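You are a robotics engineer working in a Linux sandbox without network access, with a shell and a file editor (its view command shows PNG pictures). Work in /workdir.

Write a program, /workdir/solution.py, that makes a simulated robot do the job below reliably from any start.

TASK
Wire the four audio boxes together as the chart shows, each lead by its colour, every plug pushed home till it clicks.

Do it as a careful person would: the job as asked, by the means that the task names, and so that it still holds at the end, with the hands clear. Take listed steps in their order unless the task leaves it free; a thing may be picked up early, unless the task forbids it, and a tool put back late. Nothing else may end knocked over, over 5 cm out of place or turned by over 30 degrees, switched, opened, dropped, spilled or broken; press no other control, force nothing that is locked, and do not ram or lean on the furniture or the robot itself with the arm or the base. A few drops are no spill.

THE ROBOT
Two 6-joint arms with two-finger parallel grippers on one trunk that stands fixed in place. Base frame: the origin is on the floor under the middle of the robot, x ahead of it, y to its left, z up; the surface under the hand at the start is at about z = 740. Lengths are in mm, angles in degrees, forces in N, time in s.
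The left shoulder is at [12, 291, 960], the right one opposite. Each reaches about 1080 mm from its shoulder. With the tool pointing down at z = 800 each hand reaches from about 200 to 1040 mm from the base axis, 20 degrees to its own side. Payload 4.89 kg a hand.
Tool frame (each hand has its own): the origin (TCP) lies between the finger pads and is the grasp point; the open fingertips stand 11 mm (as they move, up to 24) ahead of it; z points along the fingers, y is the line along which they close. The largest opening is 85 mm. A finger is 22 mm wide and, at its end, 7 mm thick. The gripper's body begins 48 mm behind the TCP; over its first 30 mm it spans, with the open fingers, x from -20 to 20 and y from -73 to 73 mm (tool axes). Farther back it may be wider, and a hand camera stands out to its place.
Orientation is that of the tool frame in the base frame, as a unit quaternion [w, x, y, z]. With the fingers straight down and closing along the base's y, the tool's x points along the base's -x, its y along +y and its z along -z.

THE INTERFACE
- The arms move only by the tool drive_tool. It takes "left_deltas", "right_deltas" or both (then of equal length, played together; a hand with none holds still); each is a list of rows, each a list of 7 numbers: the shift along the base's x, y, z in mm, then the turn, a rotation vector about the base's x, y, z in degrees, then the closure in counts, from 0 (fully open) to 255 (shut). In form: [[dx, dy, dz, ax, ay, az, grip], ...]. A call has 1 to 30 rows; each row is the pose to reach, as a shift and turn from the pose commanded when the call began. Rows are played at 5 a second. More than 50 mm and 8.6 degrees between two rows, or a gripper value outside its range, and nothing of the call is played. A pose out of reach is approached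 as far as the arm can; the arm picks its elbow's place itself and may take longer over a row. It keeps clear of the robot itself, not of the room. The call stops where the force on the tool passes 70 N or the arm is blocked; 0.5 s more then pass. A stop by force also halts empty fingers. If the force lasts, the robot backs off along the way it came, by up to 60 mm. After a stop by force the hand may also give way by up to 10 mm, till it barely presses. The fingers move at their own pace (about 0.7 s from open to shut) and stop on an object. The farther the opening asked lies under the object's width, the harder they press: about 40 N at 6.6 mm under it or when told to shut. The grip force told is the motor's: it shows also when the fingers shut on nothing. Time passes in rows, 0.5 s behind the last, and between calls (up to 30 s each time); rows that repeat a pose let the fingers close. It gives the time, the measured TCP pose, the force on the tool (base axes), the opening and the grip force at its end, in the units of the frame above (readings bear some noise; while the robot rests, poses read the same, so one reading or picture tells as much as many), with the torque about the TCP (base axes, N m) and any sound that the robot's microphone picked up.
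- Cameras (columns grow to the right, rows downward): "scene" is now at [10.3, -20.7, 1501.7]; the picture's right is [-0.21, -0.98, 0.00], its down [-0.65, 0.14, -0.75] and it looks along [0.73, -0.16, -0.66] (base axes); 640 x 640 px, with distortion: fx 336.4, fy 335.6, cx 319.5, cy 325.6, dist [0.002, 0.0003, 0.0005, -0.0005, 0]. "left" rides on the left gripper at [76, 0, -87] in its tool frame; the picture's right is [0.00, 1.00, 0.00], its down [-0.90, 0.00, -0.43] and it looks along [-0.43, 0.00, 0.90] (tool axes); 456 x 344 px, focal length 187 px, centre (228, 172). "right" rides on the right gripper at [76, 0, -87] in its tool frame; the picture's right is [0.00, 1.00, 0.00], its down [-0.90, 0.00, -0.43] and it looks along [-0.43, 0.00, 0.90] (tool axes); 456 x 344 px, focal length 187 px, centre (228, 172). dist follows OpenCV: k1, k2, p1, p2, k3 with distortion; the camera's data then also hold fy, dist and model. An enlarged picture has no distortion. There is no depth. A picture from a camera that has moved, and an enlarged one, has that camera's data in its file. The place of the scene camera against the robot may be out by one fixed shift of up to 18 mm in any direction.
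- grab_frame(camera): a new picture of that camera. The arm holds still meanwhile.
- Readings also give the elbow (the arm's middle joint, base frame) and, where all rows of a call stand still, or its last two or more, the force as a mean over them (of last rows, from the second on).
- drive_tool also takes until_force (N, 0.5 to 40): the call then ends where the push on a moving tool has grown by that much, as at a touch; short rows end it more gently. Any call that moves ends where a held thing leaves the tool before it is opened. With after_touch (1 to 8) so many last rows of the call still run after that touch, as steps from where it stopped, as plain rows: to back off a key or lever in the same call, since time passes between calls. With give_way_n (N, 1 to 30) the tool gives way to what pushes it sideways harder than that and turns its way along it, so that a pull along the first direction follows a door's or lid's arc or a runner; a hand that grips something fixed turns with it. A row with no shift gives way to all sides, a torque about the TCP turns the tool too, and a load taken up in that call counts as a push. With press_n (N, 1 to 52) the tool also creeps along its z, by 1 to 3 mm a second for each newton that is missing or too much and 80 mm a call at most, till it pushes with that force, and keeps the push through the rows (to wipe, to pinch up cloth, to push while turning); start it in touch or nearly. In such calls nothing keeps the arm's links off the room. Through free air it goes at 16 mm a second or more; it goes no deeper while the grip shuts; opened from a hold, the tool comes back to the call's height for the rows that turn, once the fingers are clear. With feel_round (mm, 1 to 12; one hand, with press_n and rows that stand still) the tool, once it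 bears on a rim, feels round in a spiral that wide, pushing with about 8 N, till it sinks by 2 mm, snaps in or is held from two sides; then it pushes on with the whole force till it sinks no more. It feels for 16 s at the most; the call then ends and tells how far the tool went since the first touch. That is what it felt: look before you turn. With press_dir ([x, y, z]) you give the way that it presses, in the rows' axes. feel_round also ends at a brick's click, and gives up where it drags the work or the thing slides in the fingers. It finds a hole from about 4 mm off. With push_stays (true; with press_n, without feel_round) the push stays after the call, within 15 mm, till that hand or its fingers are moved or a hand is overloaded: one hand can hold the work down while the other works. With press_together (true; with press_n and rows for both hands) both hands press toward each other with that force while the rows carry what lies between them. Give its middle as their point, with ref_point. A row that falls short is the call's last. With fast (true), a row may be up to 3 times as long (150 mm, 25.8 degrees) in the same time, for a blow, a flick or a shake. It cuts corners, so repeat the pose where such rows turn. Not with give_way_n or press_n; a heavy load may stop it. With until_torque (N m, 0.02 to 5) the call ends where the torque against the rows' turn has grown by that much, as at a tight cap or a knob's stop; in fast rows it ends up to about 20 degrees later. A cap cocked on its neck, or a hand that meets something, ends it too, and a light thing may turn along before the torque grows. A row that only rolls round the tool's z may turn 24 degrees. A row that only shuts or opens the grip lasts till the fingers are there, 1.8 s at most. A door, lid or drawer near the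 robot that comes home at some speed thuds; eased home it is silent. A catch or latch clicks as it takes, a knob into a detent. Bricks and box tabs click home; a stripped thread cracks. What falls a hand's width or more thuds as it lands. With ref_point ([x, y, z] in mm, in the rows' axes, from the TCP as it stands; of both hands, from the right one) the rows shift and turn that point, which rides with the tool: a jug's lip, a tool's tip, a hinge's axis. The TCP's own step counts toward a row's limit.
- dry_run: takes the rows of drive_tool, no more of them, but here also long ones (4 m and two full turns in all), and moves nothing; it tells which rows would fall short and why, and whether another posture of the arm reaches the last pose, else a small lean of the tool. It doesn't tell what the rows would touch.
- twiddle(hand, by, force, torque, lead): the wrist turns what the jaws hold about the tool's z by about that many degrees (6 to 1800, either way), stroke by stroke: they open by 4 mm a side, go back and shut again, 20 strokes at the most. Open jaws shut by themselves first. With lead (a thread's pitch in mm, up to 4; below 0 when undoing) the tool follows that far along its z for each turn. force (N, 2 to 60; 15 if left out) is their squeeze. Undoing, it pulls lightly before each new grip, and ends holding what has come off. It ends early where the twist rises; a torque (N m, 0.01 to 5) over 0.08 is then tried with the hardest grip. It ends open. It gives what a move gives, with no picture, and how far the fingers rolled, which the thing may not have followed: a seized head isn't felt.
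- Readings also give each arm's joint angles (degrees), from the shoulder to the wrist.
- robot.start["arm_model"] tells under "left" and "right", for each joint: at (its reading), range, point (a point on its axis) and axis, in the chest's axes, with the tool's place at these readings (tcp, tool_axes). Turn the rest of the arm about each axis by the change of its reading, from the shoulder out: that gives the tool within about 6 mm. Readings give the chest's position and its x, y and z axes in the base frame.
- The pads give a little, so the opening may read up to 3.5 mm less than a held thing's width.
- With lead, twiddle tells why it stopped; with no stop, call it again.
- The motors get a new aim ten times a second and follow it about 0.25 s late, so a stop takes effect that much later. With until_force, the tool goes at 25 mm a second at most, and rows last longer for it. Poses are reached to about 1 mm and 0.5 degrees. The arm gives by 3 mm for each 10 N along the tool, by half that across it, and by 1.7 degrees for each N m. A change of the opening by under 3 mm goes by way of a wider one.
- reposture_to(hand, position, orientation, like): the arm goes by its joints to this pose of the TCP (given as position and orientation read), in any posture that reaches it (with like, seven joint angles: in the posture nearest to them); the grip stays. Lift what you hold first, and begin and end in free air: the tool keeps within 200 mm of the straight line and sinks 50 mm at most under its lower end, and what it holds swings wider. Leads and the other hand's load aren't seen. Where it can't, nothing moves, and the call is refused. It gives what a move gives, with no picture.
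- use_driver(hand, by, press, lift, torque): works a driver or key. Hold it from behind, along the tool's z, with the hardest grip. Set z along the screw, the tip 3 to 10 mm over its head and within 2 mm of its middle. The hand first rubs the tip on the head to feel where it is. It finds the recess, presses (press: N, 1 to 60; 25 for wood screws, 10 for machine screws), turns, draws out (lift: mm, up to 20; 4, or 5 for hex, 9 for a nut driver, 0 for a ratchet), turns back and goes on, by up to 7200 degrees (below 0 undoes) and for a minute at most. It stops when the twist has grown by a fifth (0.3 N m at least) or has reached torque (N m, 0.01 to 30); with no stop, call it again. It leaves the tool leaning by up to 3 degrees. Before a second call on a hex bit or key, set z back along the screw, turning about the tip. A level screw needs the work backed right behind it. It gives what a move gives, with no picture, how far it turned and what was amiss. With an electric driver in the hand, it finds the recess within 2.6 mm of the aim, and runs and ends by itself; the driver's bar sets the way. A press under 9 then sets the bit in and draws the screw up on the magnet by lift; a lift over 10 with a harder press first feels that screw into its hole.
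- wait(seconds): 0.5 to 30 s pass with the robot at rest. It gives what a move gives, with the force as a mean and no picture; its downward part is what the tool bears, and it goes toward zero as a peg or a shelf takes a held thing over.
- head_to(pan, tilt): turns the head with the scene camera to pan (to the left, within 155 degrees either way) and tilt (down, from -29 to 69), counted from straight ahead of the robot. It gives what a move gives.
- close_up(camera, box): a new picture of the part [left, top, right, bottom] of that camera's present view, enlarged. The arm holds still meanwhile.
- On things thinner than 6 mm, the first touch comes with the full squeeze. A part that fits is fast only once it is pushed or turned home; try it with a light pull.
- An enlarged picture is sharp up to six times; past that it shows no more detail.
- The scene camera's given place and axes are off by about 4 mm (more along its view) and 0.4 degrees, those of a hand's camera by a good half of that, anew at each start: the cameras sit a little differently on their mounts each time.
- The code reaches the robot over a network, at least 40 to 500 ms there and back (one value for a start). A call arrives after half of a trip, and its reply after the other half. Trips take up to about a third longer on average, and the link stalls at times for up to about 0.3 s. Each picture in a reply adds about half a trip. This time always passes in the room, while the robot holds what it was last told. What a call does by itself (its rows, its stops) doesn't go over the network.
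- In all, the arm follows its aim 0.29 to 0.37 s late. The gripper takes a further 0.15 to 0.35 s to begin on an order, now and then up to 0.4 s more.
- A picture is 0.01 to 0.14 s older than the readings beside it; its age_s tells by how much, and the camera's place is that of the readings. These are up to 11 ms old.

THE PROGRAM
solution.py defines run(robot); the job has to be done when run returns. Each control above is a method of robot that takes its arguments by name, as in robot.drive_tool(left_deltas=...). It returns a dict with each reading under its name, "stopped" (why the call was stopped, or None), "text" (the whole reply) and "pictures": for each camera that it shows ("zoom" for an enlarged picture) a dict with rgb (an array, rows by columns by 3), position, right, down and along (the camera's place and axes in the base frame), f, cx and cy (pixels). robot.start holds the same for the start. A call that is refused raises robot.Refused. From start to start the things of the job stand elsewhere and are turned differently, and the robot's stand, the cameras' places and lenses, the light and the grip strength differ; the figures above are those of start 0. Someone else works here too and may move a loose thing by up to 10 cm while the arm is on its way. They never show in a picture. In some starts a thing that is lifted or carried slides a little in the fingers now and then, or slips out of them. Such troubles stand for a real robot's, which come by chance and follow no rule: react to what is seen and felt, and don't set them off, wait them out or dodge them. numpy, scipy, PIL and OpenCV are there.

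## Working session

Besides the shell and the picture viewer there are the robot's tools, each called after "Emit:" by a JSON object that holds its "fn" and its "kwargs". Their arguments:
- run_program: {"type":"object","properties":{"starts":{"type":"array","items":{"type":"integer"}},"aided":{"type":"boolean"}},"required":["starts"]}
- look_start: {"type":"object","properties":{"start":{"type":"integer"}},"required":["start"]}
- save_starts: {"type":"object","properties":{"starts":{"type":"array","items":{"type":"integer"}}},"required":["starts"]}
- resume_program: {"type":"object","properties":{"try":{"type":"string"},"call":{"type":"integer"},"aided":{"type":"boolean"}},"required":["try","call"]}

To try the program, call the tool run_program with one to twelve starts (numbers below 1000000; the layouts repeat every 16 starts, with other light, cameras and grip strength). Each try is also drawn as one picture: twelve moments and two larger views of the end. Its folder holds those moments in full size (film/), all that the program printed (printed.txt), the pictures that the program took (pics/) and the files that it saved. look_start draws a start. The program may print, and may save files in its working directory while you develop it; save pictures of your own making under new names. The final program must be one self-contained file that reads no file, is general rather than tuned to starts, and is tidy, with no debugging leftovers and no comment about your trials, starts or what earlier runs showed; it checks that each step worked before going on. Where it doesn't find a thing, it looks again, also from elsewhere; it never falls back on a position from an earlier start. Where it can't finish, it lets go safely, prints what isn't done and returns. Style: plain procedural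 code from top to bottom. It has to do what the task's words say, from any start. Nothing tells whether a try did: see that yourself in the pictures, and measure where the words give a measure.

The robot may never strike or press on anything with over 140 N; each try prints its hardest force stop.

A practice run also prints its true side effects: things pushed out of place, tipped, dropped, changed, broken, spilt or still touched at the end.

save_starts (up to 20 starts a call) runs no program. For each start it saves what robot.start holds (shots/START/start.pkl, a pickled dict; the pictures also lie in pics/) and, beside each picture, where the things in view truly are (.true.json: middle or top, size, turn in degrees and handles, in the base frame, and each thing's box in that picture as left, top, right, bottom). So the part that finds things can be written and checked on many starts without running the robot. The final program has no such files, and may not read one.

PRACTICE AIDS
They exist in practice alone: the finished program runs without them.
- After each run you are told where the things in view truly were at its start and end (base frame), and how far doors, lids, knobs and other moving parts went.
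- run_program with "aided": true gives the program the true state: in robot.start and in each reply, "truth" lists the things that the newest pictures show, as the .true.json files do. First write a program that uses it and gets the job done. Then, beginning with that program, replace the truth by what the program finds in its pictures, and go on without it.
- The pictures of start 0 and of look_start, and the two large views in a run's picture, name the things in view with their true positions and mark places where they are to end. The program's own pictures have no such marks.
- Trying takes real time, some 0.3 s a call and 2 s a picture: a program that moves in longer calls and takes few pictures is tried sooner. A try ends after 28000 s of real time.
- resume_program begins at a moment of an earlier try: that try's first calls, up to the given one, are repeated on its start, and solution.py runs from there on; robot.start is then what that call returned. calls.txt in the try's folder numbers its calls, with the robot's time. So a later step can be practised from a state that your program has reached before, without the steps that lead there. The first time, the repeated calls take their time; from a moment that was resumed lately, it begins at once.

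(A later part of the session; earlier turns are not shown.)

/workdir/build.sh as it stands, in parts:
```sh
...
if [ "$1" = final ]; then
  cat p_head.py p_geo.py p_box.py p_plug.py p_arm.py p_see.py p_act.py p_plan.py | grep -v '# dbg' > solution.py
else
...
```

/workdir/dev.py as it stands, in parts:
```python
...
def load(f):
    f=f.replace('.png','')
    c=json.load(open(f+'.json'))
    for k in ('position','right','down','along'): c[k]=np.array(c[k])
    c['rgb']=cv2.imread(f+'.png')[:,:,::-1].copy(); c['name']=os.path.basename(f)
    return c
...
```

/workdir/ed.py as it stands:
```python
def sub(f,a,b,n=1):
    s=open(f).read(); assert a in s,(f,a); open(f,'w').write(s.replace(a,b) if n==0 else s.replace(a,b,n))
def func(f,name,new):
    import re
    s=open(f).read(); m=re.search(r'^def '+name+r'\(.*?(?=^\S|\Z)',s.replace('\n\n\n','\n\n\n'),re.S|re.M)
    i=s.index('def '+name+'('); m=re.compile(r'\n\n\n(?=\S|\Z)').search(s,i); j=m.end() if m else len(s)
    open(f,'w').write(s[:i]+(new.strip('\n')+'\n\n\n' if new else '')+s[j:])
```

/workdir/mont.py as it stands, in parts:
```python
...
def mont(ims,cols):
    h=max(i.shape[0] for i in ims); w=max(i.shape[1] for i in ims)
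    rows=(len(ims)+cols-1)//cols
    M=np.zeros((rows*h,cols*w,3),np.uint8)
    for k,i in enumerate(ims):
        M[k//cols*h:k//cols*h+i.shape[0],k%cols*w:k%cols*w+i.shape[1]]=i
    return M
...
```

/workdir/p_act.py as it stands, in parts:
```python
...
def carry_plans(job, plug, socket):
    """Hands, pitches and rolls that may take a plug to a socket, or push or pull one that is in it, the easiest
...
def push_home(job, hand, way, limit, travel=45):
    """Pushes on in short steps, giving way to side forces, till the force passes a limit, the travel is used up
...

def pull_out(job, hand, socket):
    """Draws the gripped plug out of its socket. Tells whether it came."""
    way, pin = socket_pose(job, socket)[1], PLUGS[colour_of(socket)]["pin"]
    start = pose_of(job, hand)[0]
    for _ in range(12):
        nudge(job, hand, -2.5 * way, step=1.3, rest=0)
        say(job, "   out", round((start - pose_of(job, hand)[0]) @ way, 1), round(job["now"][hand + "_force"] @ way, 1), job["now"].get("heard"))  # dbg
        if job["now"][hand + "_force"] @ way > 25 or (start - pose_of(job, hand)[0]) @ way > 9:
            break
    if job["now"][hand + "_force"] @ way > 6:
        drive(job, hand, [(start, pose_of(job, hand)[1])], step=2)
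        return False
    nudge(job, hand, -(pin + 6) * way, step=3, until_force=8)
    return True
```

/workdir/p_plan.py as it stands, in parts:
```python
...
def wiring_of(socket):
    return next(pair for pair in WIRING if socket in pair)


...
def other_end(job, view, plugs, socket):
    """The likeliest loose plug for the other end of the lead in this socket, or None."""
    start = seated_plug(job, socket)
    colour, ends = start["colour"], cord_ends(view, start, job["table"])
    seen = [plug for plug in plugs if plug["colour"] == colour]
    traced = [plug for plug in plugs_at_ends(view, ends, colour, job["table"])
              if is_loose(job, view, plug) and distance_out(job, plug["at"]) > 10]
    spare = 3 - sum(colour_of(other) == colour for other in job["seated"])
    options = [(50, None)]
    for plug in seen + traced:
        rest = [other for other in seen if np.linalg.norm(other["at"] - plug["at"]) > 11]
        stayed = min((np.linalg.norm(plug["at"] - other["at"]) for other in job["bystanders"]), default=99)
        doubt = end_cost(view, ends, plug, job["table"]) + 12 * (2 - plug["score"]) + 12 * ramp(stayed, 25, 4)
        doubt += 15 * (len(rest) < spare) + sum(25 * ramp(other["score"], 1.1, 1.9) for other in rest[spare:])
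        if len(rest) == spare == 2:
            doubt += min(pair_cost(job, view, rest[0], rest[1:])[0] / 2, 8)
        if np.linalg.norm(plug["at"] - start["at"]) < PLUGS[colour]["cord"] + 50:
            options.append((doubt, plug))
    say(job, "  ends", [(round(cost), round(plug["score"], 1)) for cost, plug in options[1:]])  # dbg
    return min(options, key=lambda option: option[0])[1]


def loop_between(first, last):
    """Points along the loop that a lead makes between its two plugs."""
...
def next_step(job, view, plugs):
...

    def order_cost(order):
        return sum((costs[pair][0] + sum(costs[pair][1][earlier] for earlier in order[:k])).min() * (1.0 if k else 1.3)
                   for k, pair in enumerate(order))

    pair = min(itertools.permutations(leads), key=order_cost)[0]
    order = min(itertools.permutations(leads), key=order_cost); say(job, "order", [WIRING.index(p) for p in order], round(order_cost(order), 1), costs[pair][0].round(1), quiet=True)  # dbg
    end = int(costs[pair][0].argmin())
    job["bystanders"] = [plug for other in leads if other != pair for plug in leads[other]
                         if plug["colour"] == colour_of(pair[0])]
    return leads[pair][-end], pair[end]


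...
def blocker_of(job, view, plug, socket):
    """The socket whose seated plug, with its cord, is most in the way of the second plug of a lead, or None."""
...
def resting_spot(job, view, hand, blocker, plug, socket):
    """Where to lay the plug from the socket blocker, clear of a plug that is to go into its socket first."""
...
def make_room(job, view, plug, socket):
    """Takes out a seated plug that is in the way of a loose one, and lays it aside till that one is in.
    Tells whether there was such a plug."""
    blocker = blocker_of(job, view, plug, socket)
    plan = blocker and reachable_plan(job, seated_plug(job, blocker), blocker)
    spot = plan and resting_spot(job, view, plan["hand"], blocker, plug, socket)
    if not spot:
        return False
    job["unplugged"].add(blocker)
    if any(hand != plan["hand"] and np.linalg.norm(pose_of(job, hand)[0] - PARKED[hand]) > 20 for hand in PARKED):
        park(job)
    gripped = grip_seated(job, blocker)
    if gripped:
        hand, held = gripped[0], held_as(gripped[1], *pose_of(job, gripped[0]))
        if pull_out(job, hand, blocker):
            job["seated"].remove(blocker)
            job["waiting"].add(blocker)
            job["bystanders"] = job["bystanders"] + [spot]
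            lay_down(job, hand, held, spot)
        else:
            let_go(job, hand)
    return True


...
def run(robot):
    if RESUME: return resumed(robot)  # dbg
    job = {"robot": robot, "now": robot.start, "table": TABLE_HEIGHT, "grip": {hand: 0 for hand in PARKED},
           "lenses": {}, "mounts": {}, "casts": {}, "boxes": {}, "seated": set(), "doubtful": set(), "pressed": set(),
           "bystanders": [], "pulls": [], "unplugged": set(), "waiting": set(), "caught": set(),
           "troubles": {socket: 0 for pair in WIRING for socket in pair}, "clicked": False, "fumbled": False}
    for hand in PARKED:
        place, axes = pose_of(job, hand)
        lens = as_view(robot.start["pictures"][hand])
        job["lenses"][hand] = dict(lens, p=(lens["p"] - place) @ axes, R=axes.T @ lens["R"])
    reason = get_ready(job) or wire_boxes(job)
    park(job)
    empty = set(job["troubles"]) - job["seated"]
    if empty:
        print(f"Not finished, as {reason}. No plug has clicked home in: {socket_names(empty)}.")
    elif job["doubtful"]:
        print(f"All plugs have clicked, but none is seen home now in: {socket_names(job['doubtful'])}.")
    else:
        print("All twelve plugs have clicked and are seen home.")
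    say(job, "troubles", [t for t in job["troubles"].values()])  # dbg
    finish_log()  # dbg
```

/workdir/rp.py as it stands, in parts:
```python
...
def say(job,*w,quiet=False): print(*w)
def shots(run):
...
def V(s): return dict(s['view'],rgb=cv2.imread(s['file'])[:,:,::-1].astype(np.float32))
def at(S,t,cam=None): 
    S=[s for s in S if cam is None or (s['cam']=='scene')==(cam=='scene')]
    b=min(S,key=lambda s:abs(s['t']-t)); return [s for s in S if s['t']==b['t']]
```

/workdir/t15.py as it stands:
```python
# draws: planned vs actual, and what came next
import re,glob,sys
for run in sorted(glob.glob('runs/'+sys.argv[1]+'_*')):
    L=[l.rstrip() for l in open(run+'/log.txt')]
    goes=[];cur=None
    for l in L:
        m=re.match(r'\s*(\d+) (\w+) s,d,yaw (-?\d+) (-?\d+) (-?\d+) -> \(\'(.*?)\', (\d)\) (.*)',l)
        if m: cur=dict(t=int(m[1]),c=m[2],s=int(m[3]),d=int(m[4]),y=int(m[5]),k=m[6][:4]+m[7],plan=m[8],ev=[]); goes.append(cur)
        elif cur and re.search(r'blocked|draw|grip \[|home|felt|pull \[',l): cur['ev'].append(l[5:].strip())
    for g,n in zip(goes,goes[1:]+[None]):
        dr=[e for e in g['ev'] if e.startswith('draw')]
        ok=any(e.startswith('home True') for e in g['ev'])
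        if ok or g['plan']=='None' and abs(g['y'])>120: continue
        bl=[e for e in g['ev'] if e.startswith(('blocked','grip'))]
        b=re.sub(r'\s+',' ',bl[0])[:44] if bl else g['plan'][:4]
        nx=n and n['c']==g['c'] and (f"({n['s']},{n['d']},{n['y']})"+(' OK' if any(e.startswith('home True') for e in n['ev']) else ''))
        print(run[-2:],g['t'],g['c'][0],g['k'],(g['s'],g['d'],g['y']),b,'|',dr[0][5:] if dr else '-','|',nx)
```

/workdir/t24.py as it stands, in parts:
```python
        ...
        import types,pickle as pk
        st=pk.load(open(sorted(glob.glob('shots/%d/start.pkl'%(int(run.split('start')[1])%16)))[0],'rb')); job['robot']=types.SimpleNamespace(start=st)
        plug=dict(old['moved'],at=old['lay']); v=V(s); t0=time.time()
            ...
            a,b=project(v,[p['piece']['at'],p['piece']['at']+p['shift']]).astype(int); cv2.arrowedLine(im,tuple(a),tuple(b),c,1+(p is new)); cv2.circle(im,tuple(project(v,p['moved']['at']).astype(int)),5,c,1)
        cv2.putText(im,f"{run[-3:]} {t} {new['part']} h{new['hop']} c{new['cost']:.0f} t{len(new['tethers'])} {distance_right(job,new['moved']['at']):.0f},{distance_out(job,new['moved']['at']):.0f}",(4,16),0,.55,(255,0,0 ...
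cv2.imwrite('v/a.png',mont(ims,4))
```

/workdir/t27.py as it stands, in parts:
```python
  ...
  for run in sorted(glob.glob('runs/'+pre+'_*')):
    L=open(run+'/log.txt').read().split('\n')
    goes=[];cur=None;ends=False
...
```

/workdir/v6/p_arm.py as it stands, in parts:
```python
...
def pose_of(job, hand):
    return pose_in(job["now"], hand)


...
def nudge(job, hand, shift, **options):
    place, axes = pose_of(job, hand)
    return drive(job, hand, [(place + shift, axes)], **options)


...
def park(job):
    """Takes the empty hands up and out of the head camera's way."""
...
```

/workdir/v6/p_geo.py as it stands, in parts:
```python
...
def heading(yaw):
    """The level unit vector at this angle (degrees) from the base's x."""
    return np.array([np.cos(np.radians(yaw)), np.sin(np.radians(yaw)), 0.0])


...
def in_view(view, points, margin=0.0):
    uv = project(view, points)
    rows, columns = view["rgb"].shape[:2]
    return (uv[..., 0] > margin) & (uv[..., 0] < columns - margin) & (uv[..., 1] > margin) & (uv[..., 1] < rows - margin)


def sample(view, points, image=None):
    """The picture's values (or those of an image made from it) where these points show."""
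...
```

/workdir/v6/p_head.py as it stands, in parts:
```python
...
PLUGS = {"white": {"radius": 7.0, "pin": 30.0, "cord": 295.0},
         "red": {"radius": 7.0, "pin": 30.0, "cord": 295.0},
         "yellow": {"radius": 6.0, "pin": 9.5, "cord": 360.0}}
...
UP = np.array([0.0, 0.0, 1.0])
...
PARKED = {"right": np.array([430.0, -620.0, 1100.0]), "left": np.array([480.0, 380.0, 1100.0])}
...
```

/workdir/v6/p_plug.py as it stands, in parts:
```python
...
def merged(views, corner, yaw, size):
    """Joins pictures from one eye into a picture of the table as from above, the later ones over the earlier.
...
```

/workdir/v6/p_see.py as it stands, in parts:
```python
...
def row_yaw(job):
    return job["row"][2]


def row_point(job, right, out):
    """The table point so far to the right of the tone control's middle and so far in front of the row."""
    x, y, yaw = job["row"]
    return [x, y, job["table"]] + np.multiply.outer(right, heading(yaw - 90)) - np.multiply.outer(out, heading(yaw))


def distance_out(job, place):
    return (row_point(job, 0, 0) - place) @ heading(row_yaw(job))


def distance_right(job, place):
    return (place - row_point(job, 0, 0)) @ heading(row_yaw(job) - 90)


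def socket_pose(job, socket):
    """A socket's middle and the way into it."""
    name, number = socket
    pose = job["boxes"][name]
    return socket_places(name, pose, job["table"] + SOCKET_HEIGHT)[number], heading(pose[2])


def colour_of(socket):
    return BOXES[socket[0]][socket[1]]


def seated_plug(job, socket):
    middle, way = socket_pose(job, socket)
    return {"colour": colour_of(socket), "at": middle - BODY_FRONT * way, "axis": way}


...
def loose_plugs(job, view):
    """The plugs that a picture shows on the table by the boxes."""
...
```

```bash
cd /workdir && cat > e9.py <<'E'
from ed import *
A='p_act.py'; P='p_plan.py'
sub(P,'''    if any(hand != plan["hand"] and np.linalg.norm(pose_of(job, hand)[0] - PARKED[hand]) > 20 for hand in PARKED):
        park(job)
''','''    job["bystanders"][wiring_of(blocker)] = loose_plugs(job, view)
    park(job)
''')
sub(P,'job["bystanders"] = job["bystanders"] + [spot]','job["bystanders"][wiring_of(socket)].append(spot)')
sub(P,'''    job["bystanders"] = [plug for other in leads if other != pair for plug in leads[other]
                         if plug["colour"] == colour_of(pair[0])]
''','''    job["bystanders"][pair] = [plug for other in leads if other != pair for plug in leads[other]]
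''')
sub(P,'''    spare = 3 - sum(''','''    bystanders = [plug for plug in job["bystanders"][wiring_of(socket)] if plug["colour"] == colour]
    spare = 3 - sum(''')
sub(P,'for other in job["bystanders"]), default=99)','for other in bystanders), default=99)')
sub(P,'"bystanders": [],','"bystanders": {},')
func(A,'pull_out','''def pull_out(job, hand, socket):
    """Draws the gripped plug out of its socket, or pushes it home again where it sticks. Tells whether it came."""
    way, pin = socket_pose(job, socket)[1], PLUGS[colour_of(socket)]["pin"]
    start = pose_of(job, hand)[0]
    for _ in range(12):
        nudge(job, hand, -2.5 * way, step=1.3, rest=0)
        force, travel = job["now"][hand + "_force"] @ way, (start - pose_of(job, hand)[0]) @ way
        say(job, "   out", round(travel, 1), round(force, 1), job["now"][hand + "_force"], job["now"].get("heard"))  # dbg
        if force > 25 or travel > 9:
            break
    if force < 8 and nudge(job, hand, -(pin + 4) * way, step=3, until_force=8):
        return True
    job["clicked"] = False
    push_home(job, hand, way, 17, (start - pose_of(job, hand)[0]) @ way)
    return False
''')
E
python e9.py && ./build.sh && cat > t29.py <<'E'
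# replay make_room decisions
import re,types
from rp import *
from mont import mont
ims=[]
for arg in sys.argv[1:]:
    run,ts=arg.split(':'); S=shots(run); txt=open(glob.glob('runs/*'+run)[-1]+'/log.txt').read()
    for t in map(int,ts.split(',')):
        m=[m for m in re.finditer(r'(\d+) (\w+) s,d,yaw (-?\d+) (-?\d+) (-?\d+) -> \(\'(.*?)\', (\d)\) \[\'(\w+)',txt) if int(m[1])<=t][-1]
        L=at(S,int(m[1]),'scene'); H=[x for x in S if x['cam']!='scene' and x['t']>int(m[1])][0]
        st=pickle.load(open('shots/%d/start.pkl'%(int(run.split('start')[1])%16),'rb'))
        job=dict(H['job'],robot=types.SimpleNamespace(start=st),unplugged=set())
        views=[V(s) for s in L[:4]]; view=merged(views, row_point(job, -400, -60), row_yaw(job), (970, 430))
        plug=dict(colour=m[2],at=row_point(job,float(m[3]),float(m[4]))+7*UP,axis=heading(row_yaw(job)+float(m[5]))); socket=(m[6],int(m[7]))
        print(arg,t,m[2],m[3],m[4],m[5],socket); t0=time.time()
        b=blocker_of(job,view,plug,socket); spot=None
        if b:
            pl=carry_plans(job,seated_plug(job,b),b)[0]; print('   ',b,{k:pl[k] for k in('hand','pitch','roll','cost')})
            spot=resting_spot(job,view,pl['hand'],b,plug,socket); print('    time',round(time.time()-t0,1))
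        s0=distance_right(job,plug['at']); g=row_point(job,*np.meshgrid(np.arange(s0-230,s0+230,1.0),np.arange(-30,250,1.0)))+7*UP
        im=sample(views[0],g)
        for v in views[1:]:
            k=in_view(v,g,2); im[k]=sample(v,g)[k]
        im=np.ascontiguousarray(im[...,::-1]).astype(np.uint8); Q=lambda p:(int(distance_right(job,p)-s0+230),int(distance_out(job,p)+30))
        cv2.circle(im,Q(plug['at']),14,(255,0,255),1)
        if b: cv2.circle(im,Q(seated_plug(job,b)['at']),12,(0,255,0),2)
        if spot:
            cv2.arrowedLine(im,Q(spot['at']-23*spot['axis']),Q(spot['at']+45*spot['axis']),(255,255,0),2)
            pair=wiring_of(b); cv2.polylines(im,[np.array([Q(p) for p in loop_between(seated_plug(job,pair[b==pair[0]]),spot)])],False,(255,255,0),1)
        cv2.putText(im,f'{run[-3:]} {t}',(4,270),0,.6,(255,0,0),2); ims.append(im)
cv2.imwrite('v/a.png',mont(ims,4))
E
python t29.py 029_start103:565,759 029_start107:452,1109,1436 029_start96:427,804 029_start98:765,860 029_start99:639 029_start106:614 028_start107:740
```

```text
029_start103:565,759 565 red -12 34 47 ('tone control', 3)
  blockers [(np.float64(2.1), ('tone control', 1)), (np.float64(4.1), ('tone control', 2))]
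    ('tone control', 2) {'hand': 'right', 'pitch': 22, 'roll': 0, 'cost': 0.0}
  spot 1.0 13 145
    time 1.6
029_start103:565,759 759 red -65 31 51 ('tone control', 3)
  blockers [(np.float64(2.2), ('tone control', 1))]
    ('tone control', 1) {'hand': 'right', 'pitch': 22, 'roll': 0, 'cost': 0.0}
  spot 2.5 -104 100
    time 0.9
029_start107:452,1109,1436 452 white -38 71 -17 ('tone control', 0)
  blockers [(np.float64(6.6), ('tone control', 1)), (np.float64(0.7), ('tone control', 2))]
    ('tone control', 1) {'hand': 'right', 'pitch': 22, 'roll': 0, 'cost': 0.0}
  spot 1.7 -21 145
    time 1.5
029_start107:452,1109,1436 1109 yellow 139 31 -3 ('battery', 0)
  blockers [(np.float64(3.2), ('headphone amp', 0))]
    ('headphone amp', 0) {'hand': 'right', 'pitch': 22, 'roll': 0, 'cost': 0.0}
  spot 0.4 177 100
    time 1.3
029_start107:452,1109,1436 1436 red -28 33 -37 ('tone control', 3)
  blockers [(np.float64(0.6), ('tone control', 0)), (np.float64(5.7), ('tone control', 1)), (np.float64(2.0), ('tone control', 2))]
    ('tone control', 1) {'hand': 'right', 'pitch': 22, 'roll': 0, 'cost': 0.0}
  spot 1.3 -8 145
    time 1.7
029_start96:427,804 427 white 166 76 -27 ('headphone amp', 0)
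  blockers [(np.float64(2.3), ('headphone amp', 1))]
    ('headphone amp', 1) {'hand': 'right', 'pitch': 22, 'roll': 0, 'cost': 0.0}
  spot 0.7 96 85
    time 1.4
029_start96:427,804 804 yellow 157 77 -41 ('tone control', 4)
  blockers [(np.float64(3.1), ('headphone amp', 0)), (np.float64(0.9), ('headphone amp', 1))]
    ('headphone amp', 0) {'hand': 'right', 'pitch': 22, 'roll': 0, 'cost': 0.0}
  spot 1.7 73 100
    time 1.6
029_start98:765,860 765 white -49 70 -39 ('tone control', 0)
  blockers [(np.float64(4.9), ('tone control', 1)), (np.float64(0.3), ('tone control', 2))]
    ('tone control', 1) {'hand': 'right', 'pitch': 22, 'roll': 0, 'cost': 0.0}
  spot 1.0 -6 145
    time 1.3
029_start98:765,860 860 white -40 43 -33 ('tone control', 0)
  blockers [(np.float64(5.7), ('tone control', 1)), (np.float64(0.9), ('tone control', 2))]
    ('tone control', 1) {'hand': 'right', 'pitch': 22, 'roll': 0, 'cost': 0.0}
  spot 0.9 -6 130
    time 1.8
029_start99:639 639 white -36 41 -29 ('tone control', 0)
  blockers [(np.float64(5.6), ('tone control', 1)), (np.float64(1.2), ('tone control', 2))]
    ('tone control', 1) {'hand': 'right', 'pitch': 22, 'roll': 0, 'cost': 0.0}
  spot 0.8 -8 130
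    time 1.0
029_start106:614 614 red -11 35 41 ('tone control', 3)
  blockers [(np.float64(3.9), ('tone control', 2))]
    ('tone control', 2) {'hand': 'right', 'pitch': 22, 'roll': 0, 'cost': 0.0}
  spot 0.5 -36 115
    time 1.3
028_start107:740 740 yellow 159 34 -9 ('battery', 0)
  blockers [(np.float64(5.8), ('headphone amp', 0)), (np.float64(2.3), ('headphone amp', 1))]
    ('headphone amp', 0) {'hand': 'right', 'pitch': 22, 'roll': 0, 'cost': 0.0}
  spot 2.1 190 115
    time 1.2
```

View /workdir/v/a.png

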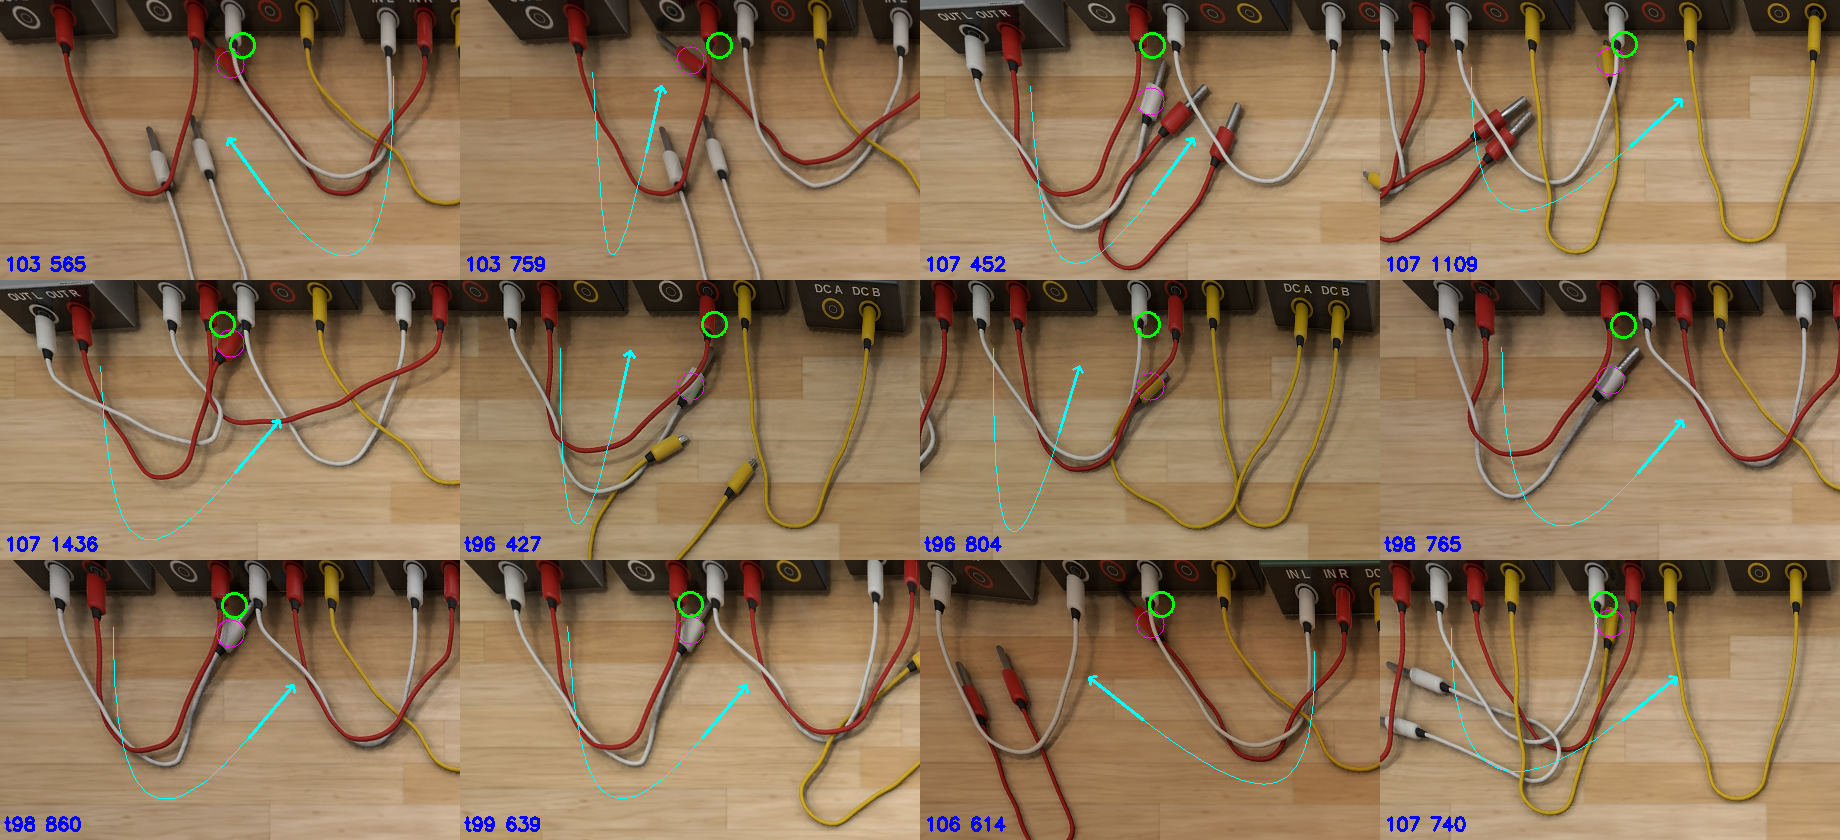

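Emit:
{"fn": "run_program", "kwargs": {"starts": [96,98,99,101,103,106,107,80]}}

```text
start 96: the program ran to its end; ended at 780 s after 423 calls; force stops 0; side effects: none; picture: runs/030_start96/film.png
truly, at the start (base frame, mm): white signal lead middle [778.0, -10.0, 743.0]; white jack plug middle [856.0, -83.0, 746.0], turned -145.0 degrees; white jack plug middle [820.0, -109.0, 746.0], turned -145.0 degrees; red signal lead middle [775.0, 75.0, 743.0]; red jack plug middle [869.0, 23.0, 746.0], turned -131.0 degrees; red jack plug middle [841.0, -11.0, 746.0], turned -131.0 degrees; white signal lead middle [595.0, -138.0, 744.0]; white jack plug middle [697.0, -184.0, 746.0], turned -124.0 degrees; white jack plug middle [664.0, -214.0, 746.0], turned -123.0 degrees; red signal lead middle [694.0, -88.0, 743.0]; red jack plug middle [780.0, -153.0, 746.0], turned -139.0 degrees; red jack plug middle [746.0, -182.0, 746.0], turned -139.0 degrees; yellow power lead middle [481.0, -248.0, 742.0]; yellow power plug middle [544.0, -346.0, 746.0], turned -158.0 degrees; yellow power plug middle [503.0, -362.0, 746.0], turned -158.0 degrees; yellow power lead middle [506.0, -111.0, 742.0]
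truly, at the end (base frame, mm): white signal lead middle [843.0, -23.0, 755.0]; white jack plug middle [967.0, -30.0, 766.0], turned -132.0 degrees; white jack plug middle [883.0, -124.0, 766.0], turned -135.0 degrees; red signal lead middle [830.0, -30.0, 755.0]; red jack plug middle [943.0, -57.0, 766.0], turned -132.0 degrees; red jack plug middle [858.0, -149.0, 766.0], turned -135.0 degrees; white signal lead middle [708.0, -162.0, 754.0]; white jack plug middle [832.0, -175.0, 766.0], turned -135.0 degrees; white jack plug middle [723.0, -284.0, 766.0], turned -135.0 degrees; red signal lead middle [701.0, -176.0, 753.0]; red jack plug middle [807.0, -200.0, 766.0], turned -135.0 degrees; red jack plug middle [698.0, -309.0, 766.0], turned -135.0 degrees; yellow power lead middle [545.0, -278.0, 752.0]; yellow power plug middle [665.0, -327.0, 766.0], turned -135.0 degrees; yellow power plug middle [566.0, -400.0, 766.0], turned -140.0 degrees; yellow power lead middle [620.0, -226.0, 752.0]
All twelve plugs have clicked and are seen home.

start 98: the program ran to its end; ended at 1164 s after 531 calls; force stops 0; side effects: none; picture: runs/030_start98/film.png
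truly, at the start (base frame, mm): white signal lead middle [797.0, 38.0, 743.0]; white jack plug middle [860.0, -49.0, 746.0], turned -156.0 degrees; white jack plug middle [819.0, -67.0, 746.0], turned -156.0 degrees; red signal lead middle [891.0, 147.0, 743.0]; red jack plug middle [945.0, 54.0, 746.0], turned -162.0 degrees; red jack plug middle [903.0, 40.0, 746.0], turned -162.0 degrees; white signal lead middle [617.0, -146.0, 743.0]; white jack plug middle [706.0, -206.0, 746.0], turned -136.0 degrees; white jack plug middle [675.0, -236.0, 746.0], turned -136.0 degrees; red signal lead middle [724.0, -62.0, 743.0]; red jack plug middle [797.0, -142.0, 746.0], turned -150.0 degrees; red jack plug middle [759.0, -164.0, 746.0], turned -150.0 degrees; yellow power lead middle [405.0, -287.0, 742.0]; yellow power plug middle [520.0, -305.0, 746.0], turned -109.0 degrees; yellow power plug middle [506.0, -346.0, 746.0], turned -109.0 degrees; yellow power lead middle [544.0, -82.0, 743.0]
truly, at the end (base frame, mm): white signal lead middle [849.0, -19.0, 754.0]; white jack plug middle [969.0, -38.0, 766.0], turned -135.0 degrees; white jack plug middle [883.0, -124.0, 766.0], turned -135.0 degrees; red signal lead middle [839.0, -28.0, 753.0]; red jack plug middle [943.0, -64.0, 766.0], turned -135.0 degrees; red jack plug middle [858.0, -149.0, 766.0], turned -135.0 degrees; white signal lead middle [708.0, -163.0, 753.0]; white jack plug middle [832.0, -175.0, 766.0], turned -135.0 degrees; white jack plug middle [723.0, -283.0, 766.0], turned -135.0 degrees; red signal lead middle [687.0, -183.0, 753.0]; red jack plug middle [807.0, -200.0, 766.0], turned -135.0 degrees; red jack plug middle [698.0, -308.0, 766.0], turned -136.0 degrees; yellow power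 lead middle [543.0, -281.0, 752.0]; yellow power plug middle [665.0, -327.0, 766.0], turned -135.0 degrees; yellow power plug middle [565.0, -403.0, 766.0], turned -137.0 degrees; yellow power lead middle [618.0, -228.0, 753.0]
All twelve plugs have clicked and are seen home.

start 99: the program ran to its end; ended at 942 s after 464 calls; force stops 0; side effects: none; picture: runs/030_start99/film.png
truly, at the start (base frame, mm): white signal lead middle [760.0, -34.0, 743.0]; white jack plug middle [844.0, -100.0, 746.0], turned -140.0 degrees; white jack plug middle [810.0, -128.0, 746.0], turned -140.0 degrees; red signal lead middle [838.0, 42.0, 743.0]; red jack plug middle [906.0, -41.0, 746.0], turned -152.0 degrees; red jack plug middle [867.0, -61.0, 746.0], turned -152.0 degrees; white signal lead middle [619.0, -207.0, 744.0]; white jack plug middle [707.0, -277.0, 746.0], turned -139.0 degrees; white jack plug middle [666.0, -298.0, 747.0], turned -138.0 degrees; red signal lead middle [718.0, -116.0, 743.0]; red jack plug middle [773.0, -209.0, 746.0], turned -161.0 degrees; red jack plug middle [731.0, -223.0, 746.0], turned -161.0 degrees; yellow power lead middle [485.0, -367.0, 742.0]; yellow power plug middle [563.0, -453.0, 746.0], turned -149.0 degrees; yellow power plug middle [526.0, -476.0, 746.0], turned -149.0 degrees; yellow power lead middle [554.0, -213.0, 744.0]
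truly, at the end (base frame, mm): white signal lead middle [843.0, -67.0, 756.0]; white jack plug middle [959.0, -91.0, 766.0], turned -132.0 degrees; white jack plug middle [875.0, -182.0, 766.0], turned -136.0 degrees; red signal lead middle [822.0, -89.0, 753.0]; red jack plug middle [935.0, -118.0, 766.0], turned -132.0 degrees; red jack plug middle [849.0, -207.0, 766.0], turned -136.0 degrees; white signal lead middle [712.0, -231.0, 753.0]; white jack plug middle [823.0, -232.0, 766.0], turned -136.0 degrees; white jack plug middle [723.0, -354.0, 766.0], turned -135.0 degrees; red signal lead middle [704.0, -245.0, 753.0]; red jack plug middle [797.0, -257.0, 766.0], turned -136.0 degrees; red jack plug middle [698.0, -379.0, 766.0], turned -135.0 degrees; yellow power lead middle [543.0, -362.0, 752.0]; yellow power plug middle [665.0, -398.0, 766.0], turned -135.0 degrees; yellow power plug middle [579.0, -484.0, 766.0], turned -136.0 degrees; yellow power lead middle [626.0, -296.0, 757.0]
All twelve plugs have clicked and are seen home.

start 101: the program ran to its end; ended at 932 s after 461 calls; force stops 0; side effects: none; picture: runs/030_start101/film.png
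truly, at the start (base frame, mm): white signal lead middle [752.0, 41.0, 743.0]; white jack plug middle [842.0, -14.0, 747.0], turned -134.0 degrees; white jack plug middle [814.0, -48.0, 746.0], turned -132.0 degrees; red signal lead middle [795.0, 44.0, 744.0]; red jack plug middle [902.0, 55.0, 746.0], turned -96.0 degrees; red jack plug middle [898.0, 10.0, 746.0], turned -96.0 degrees; white signal lead middle [631.0, -96.0, 743.0]; white jack plug middle [701.0, -178.0, 746.0], turned -151.0 degrees; white jack plug middle [662.0, -199.0, 746.0], turned -151.0 degrees; red signal lead middle [689.0, -30.0, 743.0]; red jack plug middle [762.0, -109.0, 746.0], turned -149.0 degrees; red jack plug middle [724.0, -132.0, 746.0], turned -149.0 degrees; yellow power lead middle [434.0, -313.0, 742.0]; yellow power plug middle [550.0, -324.0, 746.0], turned -106.0 degrees; yellow power plug middle [538.0, -366.0, 746.0], turned -106.0 degrees; yellow power lead middle [565.0, -227.0, 742.0]
truly, at the end (base frame, mm): white signal lead middle [847.0, -11.0, 753.0]; white jack plug middle [964.0, -22.0, 766.0], turned -139.0 degrees; white jack plug middle [883.0, -124.0, 766.0], turned -135.0 degrees; red signal lead middle [834.0, -22.0, 752.0]; red jack plug middle [937.0, -46.0, 766.0], turned -139.0 degrees; red jack plug middle [858.0, -149.0, 766.0], turned -135.0 degrees; white signal lead middle [708.0, -162.0, 753.0]; white jack plug middle [832.0, -175.0, 766.0], turned -135.0 degrees; white jack plug middle [723.0, -284.0, 766.0], turned -135.0 degrees; red signal lead middle [683.0, -186.0, 756.0]; red jack plug middle [807.0, -200.0, 766.0], turned -135.0 degrees; red jack plug middle [697.0, -309.0, 766.0], turned -135.0 degrees; yellow power lead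 middle [544.0, -291.0, 753.0]; yellow power plug middle [665.0, -328.0, 766.0], turned -135.0 degrees; yellow power plug middle [579.0, -414.0, 766.0], turned -135.0 degrees; yellow power lead middle [622.0, -235.0, 753.0]
All twelve plugs have clicked and are seen home.

start 103: the program ran to its end; ended at 923 s after 479 calls; force stops 0; side effects: none; picture: runs/030_start103/film.png
truly, at the start (base frame, mm): white signal lead middle [665.0, -101.0, 743.0]; white jack plug middle [767.0, -132.0, 746.0], turned -119.0 degrees; white jack plug middle [746.0, -170.0, 746.0], turned -119.0 degrees; red signal lead middle [831.0, 16.0, 743.0]; red jack plug middle [906.0, -62.0, 746.0], turned -148.0 degrees; red jack plug middle [868.0, -85.0, 746.0], turned -148.0 degrees; white signal lead middle [529.0, -206.0, 743.0]; white jack plug middle [629.0, -244.0, 746.0], turned -123.0 degrees; white jack plug middle [605.0, -281.0, 746.0], turned -123.0 degrees; red signal lead middle [651.0, -170.0, 743.0]; red jack plug middle [741.0, -229.0, 746.0], turned -135.0 degrees; red jack plug middle [710.0, -260.0, 746.0], turned -135.0 degrees; yellow power lead middle [362.0, -349.0, 742.0]; yellow power plug middle [471.0, -391.0, 746.0], turned -122.0 degrees; yellow power plug middle [447.0, -428.0, 746.0], turned -122.0 degrees; yellow power lead middle [494.0, -350.0, 742.0]
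truly, at the end (base frame, mm): white signal lead middle [819.0, -112.0, 755.0]; white jack plug middle [936.0, -132.0, 766.0], turned -134.0 degrees; white jack plug middle [848.0, -230.0, 766.0], turned -135.0 degrees; red signal lead middle [795.0, -138.0, 752.0]; red jack plug middle [911.0, -158.0, 766.0], turned -134.0 degrees; red jack plug middle [822.0, -255.0, 766.0], turned -135.0 degrees; white signal lead middle [670.0, -266.0, 753.0]; white jack plug middle [797.0, -281.0, 766.0], turned -135.0 degrees; white jack plug middle [680.0, -380.0, 766.0], turned -134.0 degrees; red signal lead middle [656.0, -280.0, 756.0]; red jack plug middle [771.0, -306.0, 766.0], turned -135.0 degrees; red jack plug middle [655.0, -406.0, 766.0], turned -134.0 degrees; yellow power lead middle [503.0, -396.0, 753.0]; yellow power plug middle [623.0, -425.0, 766.0], turned -134.0 degrees; yellow power plug middle [543.0, -520.0, 766.0], turned -135.0 degrees; yellow power lead middle [584.0, -343.0, 753.0]
All twelve plugs have clicked and are seen home.

start 106: the program ran to its end; ended at 978 s after 472 calls; force stops 0; side effects: none; picture: runs/030_start106/film.png
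truly, at the start (base frame, mm): white signal lead middle [765.0, -16.0, 743.0]; white jack plug middle [860.0, -67.0, 746.0], turned -130.0 degrees; white jack plug middle [831.0, -100.0, 746.0], turned -130.0 degrees; red signal lead middle [826.0, 19.0, 743.0]; red jack plug middle [931.0, -4.0, 746.0], turned -114.0 degrees; red jack plug middle [913.0, -44.0, 746.0], turned -114.0 degrees; white signal lead middle [637.0, -136.0, 743.0]; white jack plug middle [729.0, -190.0, 746.0], turned -133.0 degrees; white jack plug middle [699.0, -223.0, 746.0], turned -133.0 degrees; red signal lead middle [719.0, -127.0, 743.0]; red jack plug middle [822.0, -159.0, 746.0], turned -119.0 degrees; red jack plug middle [800.0, -198.0, 746.0], turned -119.0 degrees; yellow power lead middle [504.0, -245.0, 755.0]; yellow power plug middle [571.0, -339.0, 746.0], turned -156.0 degrees; yellow power plug middle [533.0, -354.0, 746.0], turned -157.0 degrees; yellow power lead middle [566.0, -204.0, 742.0]
truly, at the end (base frame, mm): white signal lead middle [885.0, -56.0, 757.0]; white jack plug middle [1008.0, -66.0, 766.0], turned -140.0 degrees; white jack plug middle [918.0, -159.0, 766.0], turned -135.0 degrees; red signal lead middle [870.0, -62.0, 755.0]; red jack plug middle [980.0, -89.0, 766.0], turned -141.0 degrees; red jack plug middle [893.0, -185.0, 766.0], turned -135.0 degrees; white signal lead middle [738.0, -193.0, 754.0]; white jack plug middle [867.0, -210.0, 766.0], turned -135.0 degrees; white jack plug middle [746.0, -306.0, 766.0], turned -133.0 degrees; red signal lead middle [725.0, -208.0, 756.0]; red jack plug middle [842.0, -236.0, 766.0], turned -135.0 degrees; red jack plug middle [722.0, -332.0, 766.0], turned -133.0 degrees; yellow power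 lead middle [567.0, -319.0, 760.0]; yellow power plug middle [690.0, -352.0, 766.0], turned 18.0 degrees; yellow power plug middle [605.0, -439.0, 766.0], turned -134.0 degrees; yellow power lead middle [652.0, -267.0, 753.0]
All twelve plugs have clicked and are seen home.

start 107: the program ran to its end; ended at 1031 s after 510 calls; force stops 0; side effects: none; picture: runs/030_start107/film.png
truly, at the start (base frame, mm): white signal lead middle [713.0, 38.0, 744.0]; white jack plug middle [806.0, -15.0, 746.0], turned -130.0 degrees; white jack plug middle [776.0, -49.0, 746.0], turned -132.0 degrees; red signal lead middle [767.0, 108.0, 743.0]; red jack plug middle [866.0, 66.0, 746.0], turned -125.0 degrees; red jack plug middle [840.0, 30.0, 746.0], turned -125.0 degrees; white signal lead middle [553.0, -39.0, 743.0]; white jack plug middle [642.0, -99.0, 746.0], turned -136.0 degrees; white jack plug middle [610.0, -130.0, 746.0], turned -136.0 degrees; red signal lead middle [677.0, 13.0, 744.0]; red jack plug middle [741.0, -72.0, 747.0], turned -154.0 degrees; red jack plug middle [700.0, -94.0, 746.0], turned -158.0 degrees; yellow power lead middle [420.0, -152.0, 744.0]; yellow power plug middle [488.0, -242.0, 746.0], turned -154.0 degrees; yellow power plug middle [453.0, -267.0, 746.0], turned -151.0 degrees; yellow power lead middle [437.0, -123.0, 744.0]
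truly, at the end (base frame, mm): white signal lead middle [812.0, 4.0, 760.0]; white jack plug middle [848.0, -89.0, 766.0], turned -135.0 degrees; white jack plug middle [920.0, 16.0, 766.0], turned -132.0 degrees; red signal lead middle [778.0, -8.0, 754.0]; red jack plug middle [896.0, -11.0, 766.0], turned -132.0 degrees; red jack plug middle [822.0, -114.0, 766.0], turned -135.0 degrees; white signal lead middle [664.0, -159.0, 756.0]; white jack plug middle [797.0, -140.0, 766.0], turned -134.0 degrees; white jack plug middle [688.0, -248.0, 766.0], turned -135.0 degrees; red signal lead middle [650.0, -149.0, 755.0]; red jack plug middle [771.0, -165.0, 766.0], turned -135.0 degrees; red jack plug middle [662.0, -274.0, 766.0], turned -135.0 degrees; yellow power lead middle [509.0, -255.0, 752.0]; yellow power plug middle [630.0, -292.0, 766.0], turned -135.0 degrees; yellow power plug middle [544.0, -378.0, 766.0], turned -135.0 degrees; yellow power lead middle [611.0, -195.0, 756.0]
All twelve plugs have clicked and are seen home.

start 80: the program ran to its end; ended at 827 s after 425 calls; force stops 0; side effects: none; picture: runs/030_start80/film.png
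truly, at the start (base frame, mm): white signal lead middle [778.0, -10.0, 743.0]; white jack plug middle [856.0, -83.0, 746.0], turned -145.0 degrees; white jack plug middle [820.0, -109.0, 746.0], turned -145.0 degrees; red signal lead middle [775.0, 75.0, 743.0]; red jack plug middle [869.0, 23.0, 746.0], turned -131.0 degrees; red jack plug middle [841.0, -11.0, 746.0], turned -131.0 degrees; white signal lead middle [595.0, -138.0, 744.0]; white jack plug middle [697.0, -184.0, 746.0], turned -124.0 degrees; white jack plug middle [664.0, -214.0, 746.0], turned -123.0 degrees; red signal lead middle [694.0, -88.0, 743.0]; red jack plug middle [780.0, -153.0, 746.0], turned -139.0 degrees; red jack plug middle [746.0, -182.0, 746.0], turned -139.0 degrees; yellow power lead middle [481.0, -248.0, 742.0]; yellow power plug middle [544.0, -346.0, 746.0], turned -158.0 degrees; yellow power plug middle [503.0, -362.0, 746.0], turned -158.0 degrees; yellow power lead middle [506.0, -111.0, 742.0]
truly, at the end (base frame, mm): white signal lead middle [842.0, -24.0, 755.0]; white jack plug middle [966.0, -30.0, 766.0], turned -131.0 degrees; white jack plug middle [883.0, -124.0, 766.0], turned -135.0 degrees; red signal lead middle [829.0, -31.0, 755.0]; red jack plug middle [942.0, -57.0, 766.0], turned -132.0 degrees; red jack plug middle [858.0, -149.0, 766.0], turned -135.0 degrees; white signal lead middle [699.0, -179.0, 757.0]; white jack plug middle [832.0, -175.0, 766.0], turned -135.0 degrees; white jack plug middle [723.0, -284.0, 766.0], turned -135.0 degrees; red signal lead middle [695.0, -177.0, 756.0]; red jack plug middle [807.0, -200.0, 766.0], turned -135.0 degrees; red jack plug middle [698.0, -309.0, 766.0], turned -135.0 degrees; yellow power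 lead middle [545.0, -276.0, 753.0]; yellow power plug middle [665.0, -327.0, 766.0], turned -135.0 degrees; yellow power plug middle [566.0, -398.0, 766.0], turned -140.0 degrees; yellow power lead middle [639.0, -237.0, 759.0]
All twelve plugs have clicked and are seen home.
```

```bash
cd /workdir && for r in runs/030_*; do echo "== $r $(tail -1 $r/log.txt | cut -c6-)"; grep -A16 "blockers" $r/log.txt | grep "blockers\|spot\|seated\|out \|stop\|s,d,yaw" | cut -c1-140; done | head -150
```

```text
== runs/030_start101 troubles [2, 0, 0, 0, 0, 0, 0, 1, 0, 0, 0, 0]
== runs/030_start103 troubles [1, 0, 0, 0, 0, 0, 2, 0, 0, 0, 0, 0]
 472   blockers [((4.1), ('tone control', 2))]
 472   spot 1.0 15 145
 485 seated ('tone control', 2) right 22 0 [2.2 0.5 0.2] 1.92 0.56
 493    out 0.1 4.0 [6.2, 0.6, -0.2] None
 495    out 0.8 9.5 [9.8, -3.7, -0.9] None
 496    out 3.7 10.0 [10.4, -3.8, 0.1] None
 497    out 6.2 8.6 [8.0, -4.2, -0.1] None
 498    out 9.2 10.0 [9.8, -4.4, 0.1] None
 533   blockers []
 542    stop: row 7 (right hand): the force on the tool changed by as much as was asked; the  {'until_force': 5}
 553    stop: row 6 (right hand): the force on the tool changed by as much as was asked; the  {'until_force': 3.5}
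 558    stop: row 3 (right hand): the force on the tool changed by as much as was asked; the  {'until_force': 2.5}
 572 red s,d,yaw -40 34 55 -> ('tone control', 3) ['right', 15, 0, 618, 0]
== runs/030_start106 troubles [0, 0, 0, 0, 0, 0, 2, 0, 0, 0, 0, 0]
 664   blockers [((3.9), ('tone control', 2))]
 664   spot 0.5 -36 115
 679 seated ('tone control', 2) right 22 0 [ 2.7 -0.   0.2] 2.05 0.58
 688    out 0.1 5.6 [5.2, -2.7, 0.1] None
 690    out 1.3 9.7 [10.1, -3.7, -0.1] None
 691    out 3.5 7.5 [6.6, -4.0, -0.3] None
 692    out 6.6 8.6 [6.9, -5.2, -0.6] None
 694    out 9.5 8.3 [6.7, -5.0, 0.6] None
 731   blockers []
 752    stop: row 6 (right hand): the force on the tool changed by as much as was asked; the  {'until_force': 3.5}
 758    stop: row 4 (right hand): the force on the tool changed by as much as was asked; the  {'until_force': 2.5}
 774 red s,d,yaw -38 35 52 -> ('tone control', 3) ['right', 15, 0, 704, -3]
 800    stop: row 5 (right hand): the force on the tool changed by as much as was asked; the  {'until_force': 3.5}
== runs/030_start107 troubles [0, 0, 0, 0, 0, 0, 2, 0, 0, 1, 0, 0]
 848   blockers [((1.0), ('tone control', 0)), ((0.6), ('converter', 1))]
 848   spot 0.9 -19 130
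 862 seated ('tone control', 0) right 22 0 [-0.2  0.4  0.1] 2.05 0.96
 871    out 0.1 5.9 [4.7, -3.6, -1.0] None
 872    out 1.6 8.6 [7.7, -4.5, 0.3] None
 873    out 3.9 8.9 [8.2, -4.4, 0.2] None
 874    out 6.1 7.6 [7.9, -2.8, -0.7] None
 876    out 9.3 7.6 [7.3, -3.5, 0.5] None
 902 red s,d,yaw -99 145 63 -> ('tone control', 3) ['right', 22, 0, 690, 7]
== runs/030_start80 troubles [0, 0, 0, 0, 0, 1, 0, 0, 0, 0, 0, 0]
== runs/030_start96 troubles [0, 0, 0, 0, 0, 1, 0, 0, 0, 0, 0, 0]
== runs/030_start98 troubles [0, 1, 0, 0, 0, 2, 0, 0, 0, 0, 0, 0]
 469   blockers [((2.9), ('headphone amp', 1))]
 469   spot 0.7 96 85
 483 seated ('headphone amp', 1) right 22 0 [2.2 0.1 0.2] 1.71 0.5
 492    out 0.1 7.3 [7.6, -2.7, 1.1] None
 494    out 1.8 9.8 [8.4, -5.4, 0.7] None
 496    out 4.5 10.1 [9.5, -4.7, 0.4] None
 497    out 7.4 9.2 [8.5, -4.5, 0.4] None
 498    out 11.7 4.7 [4.8, -1.8, 0.4] None
 527 white s,d,yaw 170 49 -32 -> ('headphone amp', 0) ['right', 22, 0, 552, 7]
== runs/030_start99 troubles [0, 1, 0, 0, 0, 0, 0, 0, 0, 0, 0, 0]
 637   blockers [((6.0), ('tone control', 1)), ((0.6), ('tone control', 2))]
 637   spot 0.9 -8 130
 652 seated ('tone control', 1) right 22 0 [ 3.1  0.2 -0.3] 1.83 0.58
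 660    out 0.1 5.3 [4.8, -2.7, 0.7] None
 662    out 1.3 8.5 [7.2, -4.8, 0.7] None
 663    out 4.5 8.5 [6.9, -5.2, -0.2] None
 664    out 6.9 8.3 [5.5, -6.2, 0.8] None
 665    out 9.3 7.9 [4.9, -6.3, -0.2] None
 692 white s,d,yaw -41 49 -41 -> ('tone control', 0) ['right', 22, 0, 741, 7]
```

```bash
cd /workdir && python t15.py 030
```

```text
01 542 r head1 (44, 120, -15) blocked False 351 43 | relief 0 20 26 teth 0 to 29 175 short 0.9 w 6.0 | (33,171,-13) OK
01 721 w conv0 (-35, 92, -35) blocked False 93 28 | cord 0 185 39 teth 1 to -79 63 short -0.0 w 3.3 | (-24,99,-49) OK
01 827 w conv0 (-85, 40, -23) blocked False 32 -3 | relief 0 54 27 teth 0 to -106 37 short 0.4 w 6.6 | (-126,43,-1) OK
03 456 r tone3 (-10, 33, 43) blocked False 433 -13 | - | (-12,32,45)
03 518 r tone3 (-12, 32, 45) blocked False 514 -13 | cord 0 337 51 teth 1 to -44 39 short 1.5 w 3.0 | (-40,34,55) OK
03 813 w conv0 (-147, 111, 48) blocked False 473 37 | pin 0 72 33 teth 0 to -174 140 short 0.6 w 6.0 | (-159,112,51) OK
06 648 r tone3 (-12, 34, 45) blocked False 447 -13 | - | (-12,34,45)
06 715 r tone3 (-12, 34, 45) blocked False 550 -13 | cord 0 344 51 teth 1 to -43 39 short -0.4 w 2.9 | (-38,35,52) OK
07 604 y batt0 (139, 34, -5) blocked False 145 -11 | cord 0 146 87 teth 0 to 124 44 short -0.2 w 2.8 | (132,62,-21) OK
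07 768 r tone3 (-124, 58, 43) grip [12, 0, 18, 2] True w 13.2 | - | (-127,65,40)
07 830 r tone3 (-127, 65, 40) blocked True 12 20 | - | (-99,145,63) OK
80 483 w head0 (157, 86, -37) blocked False 53 43 | relief 0 20 26 teth 0 to 187 109 short -0.6 w 6.9 | (197,113,-57) OK
96 455 w head0 (156, 86, -37) blocked False 51 43 | relief 0 20 27 teth 0 to 187 110 short 0.4 w 6.7 | (193,114,-59) OK
98 394 w head0 (168, 59, -9) grip [15, 0, 18, 2] True w 13.6 | - | (170,51,-27)
98 454 w head0 (170, 51, -27) blocked True 11 3 | - | (170,49,-32) OK
98 975 w tone0 (-53, 74, -40) blocked False 469 20 | cord 0 183 99 teth 0 to -49 86 short 0.6 w 2.7 | (-22,82,-35) OK
99 622 w tone0 (-42, 55, -31) blocked False 339 1 | - | (-41,49,-41) OK
```

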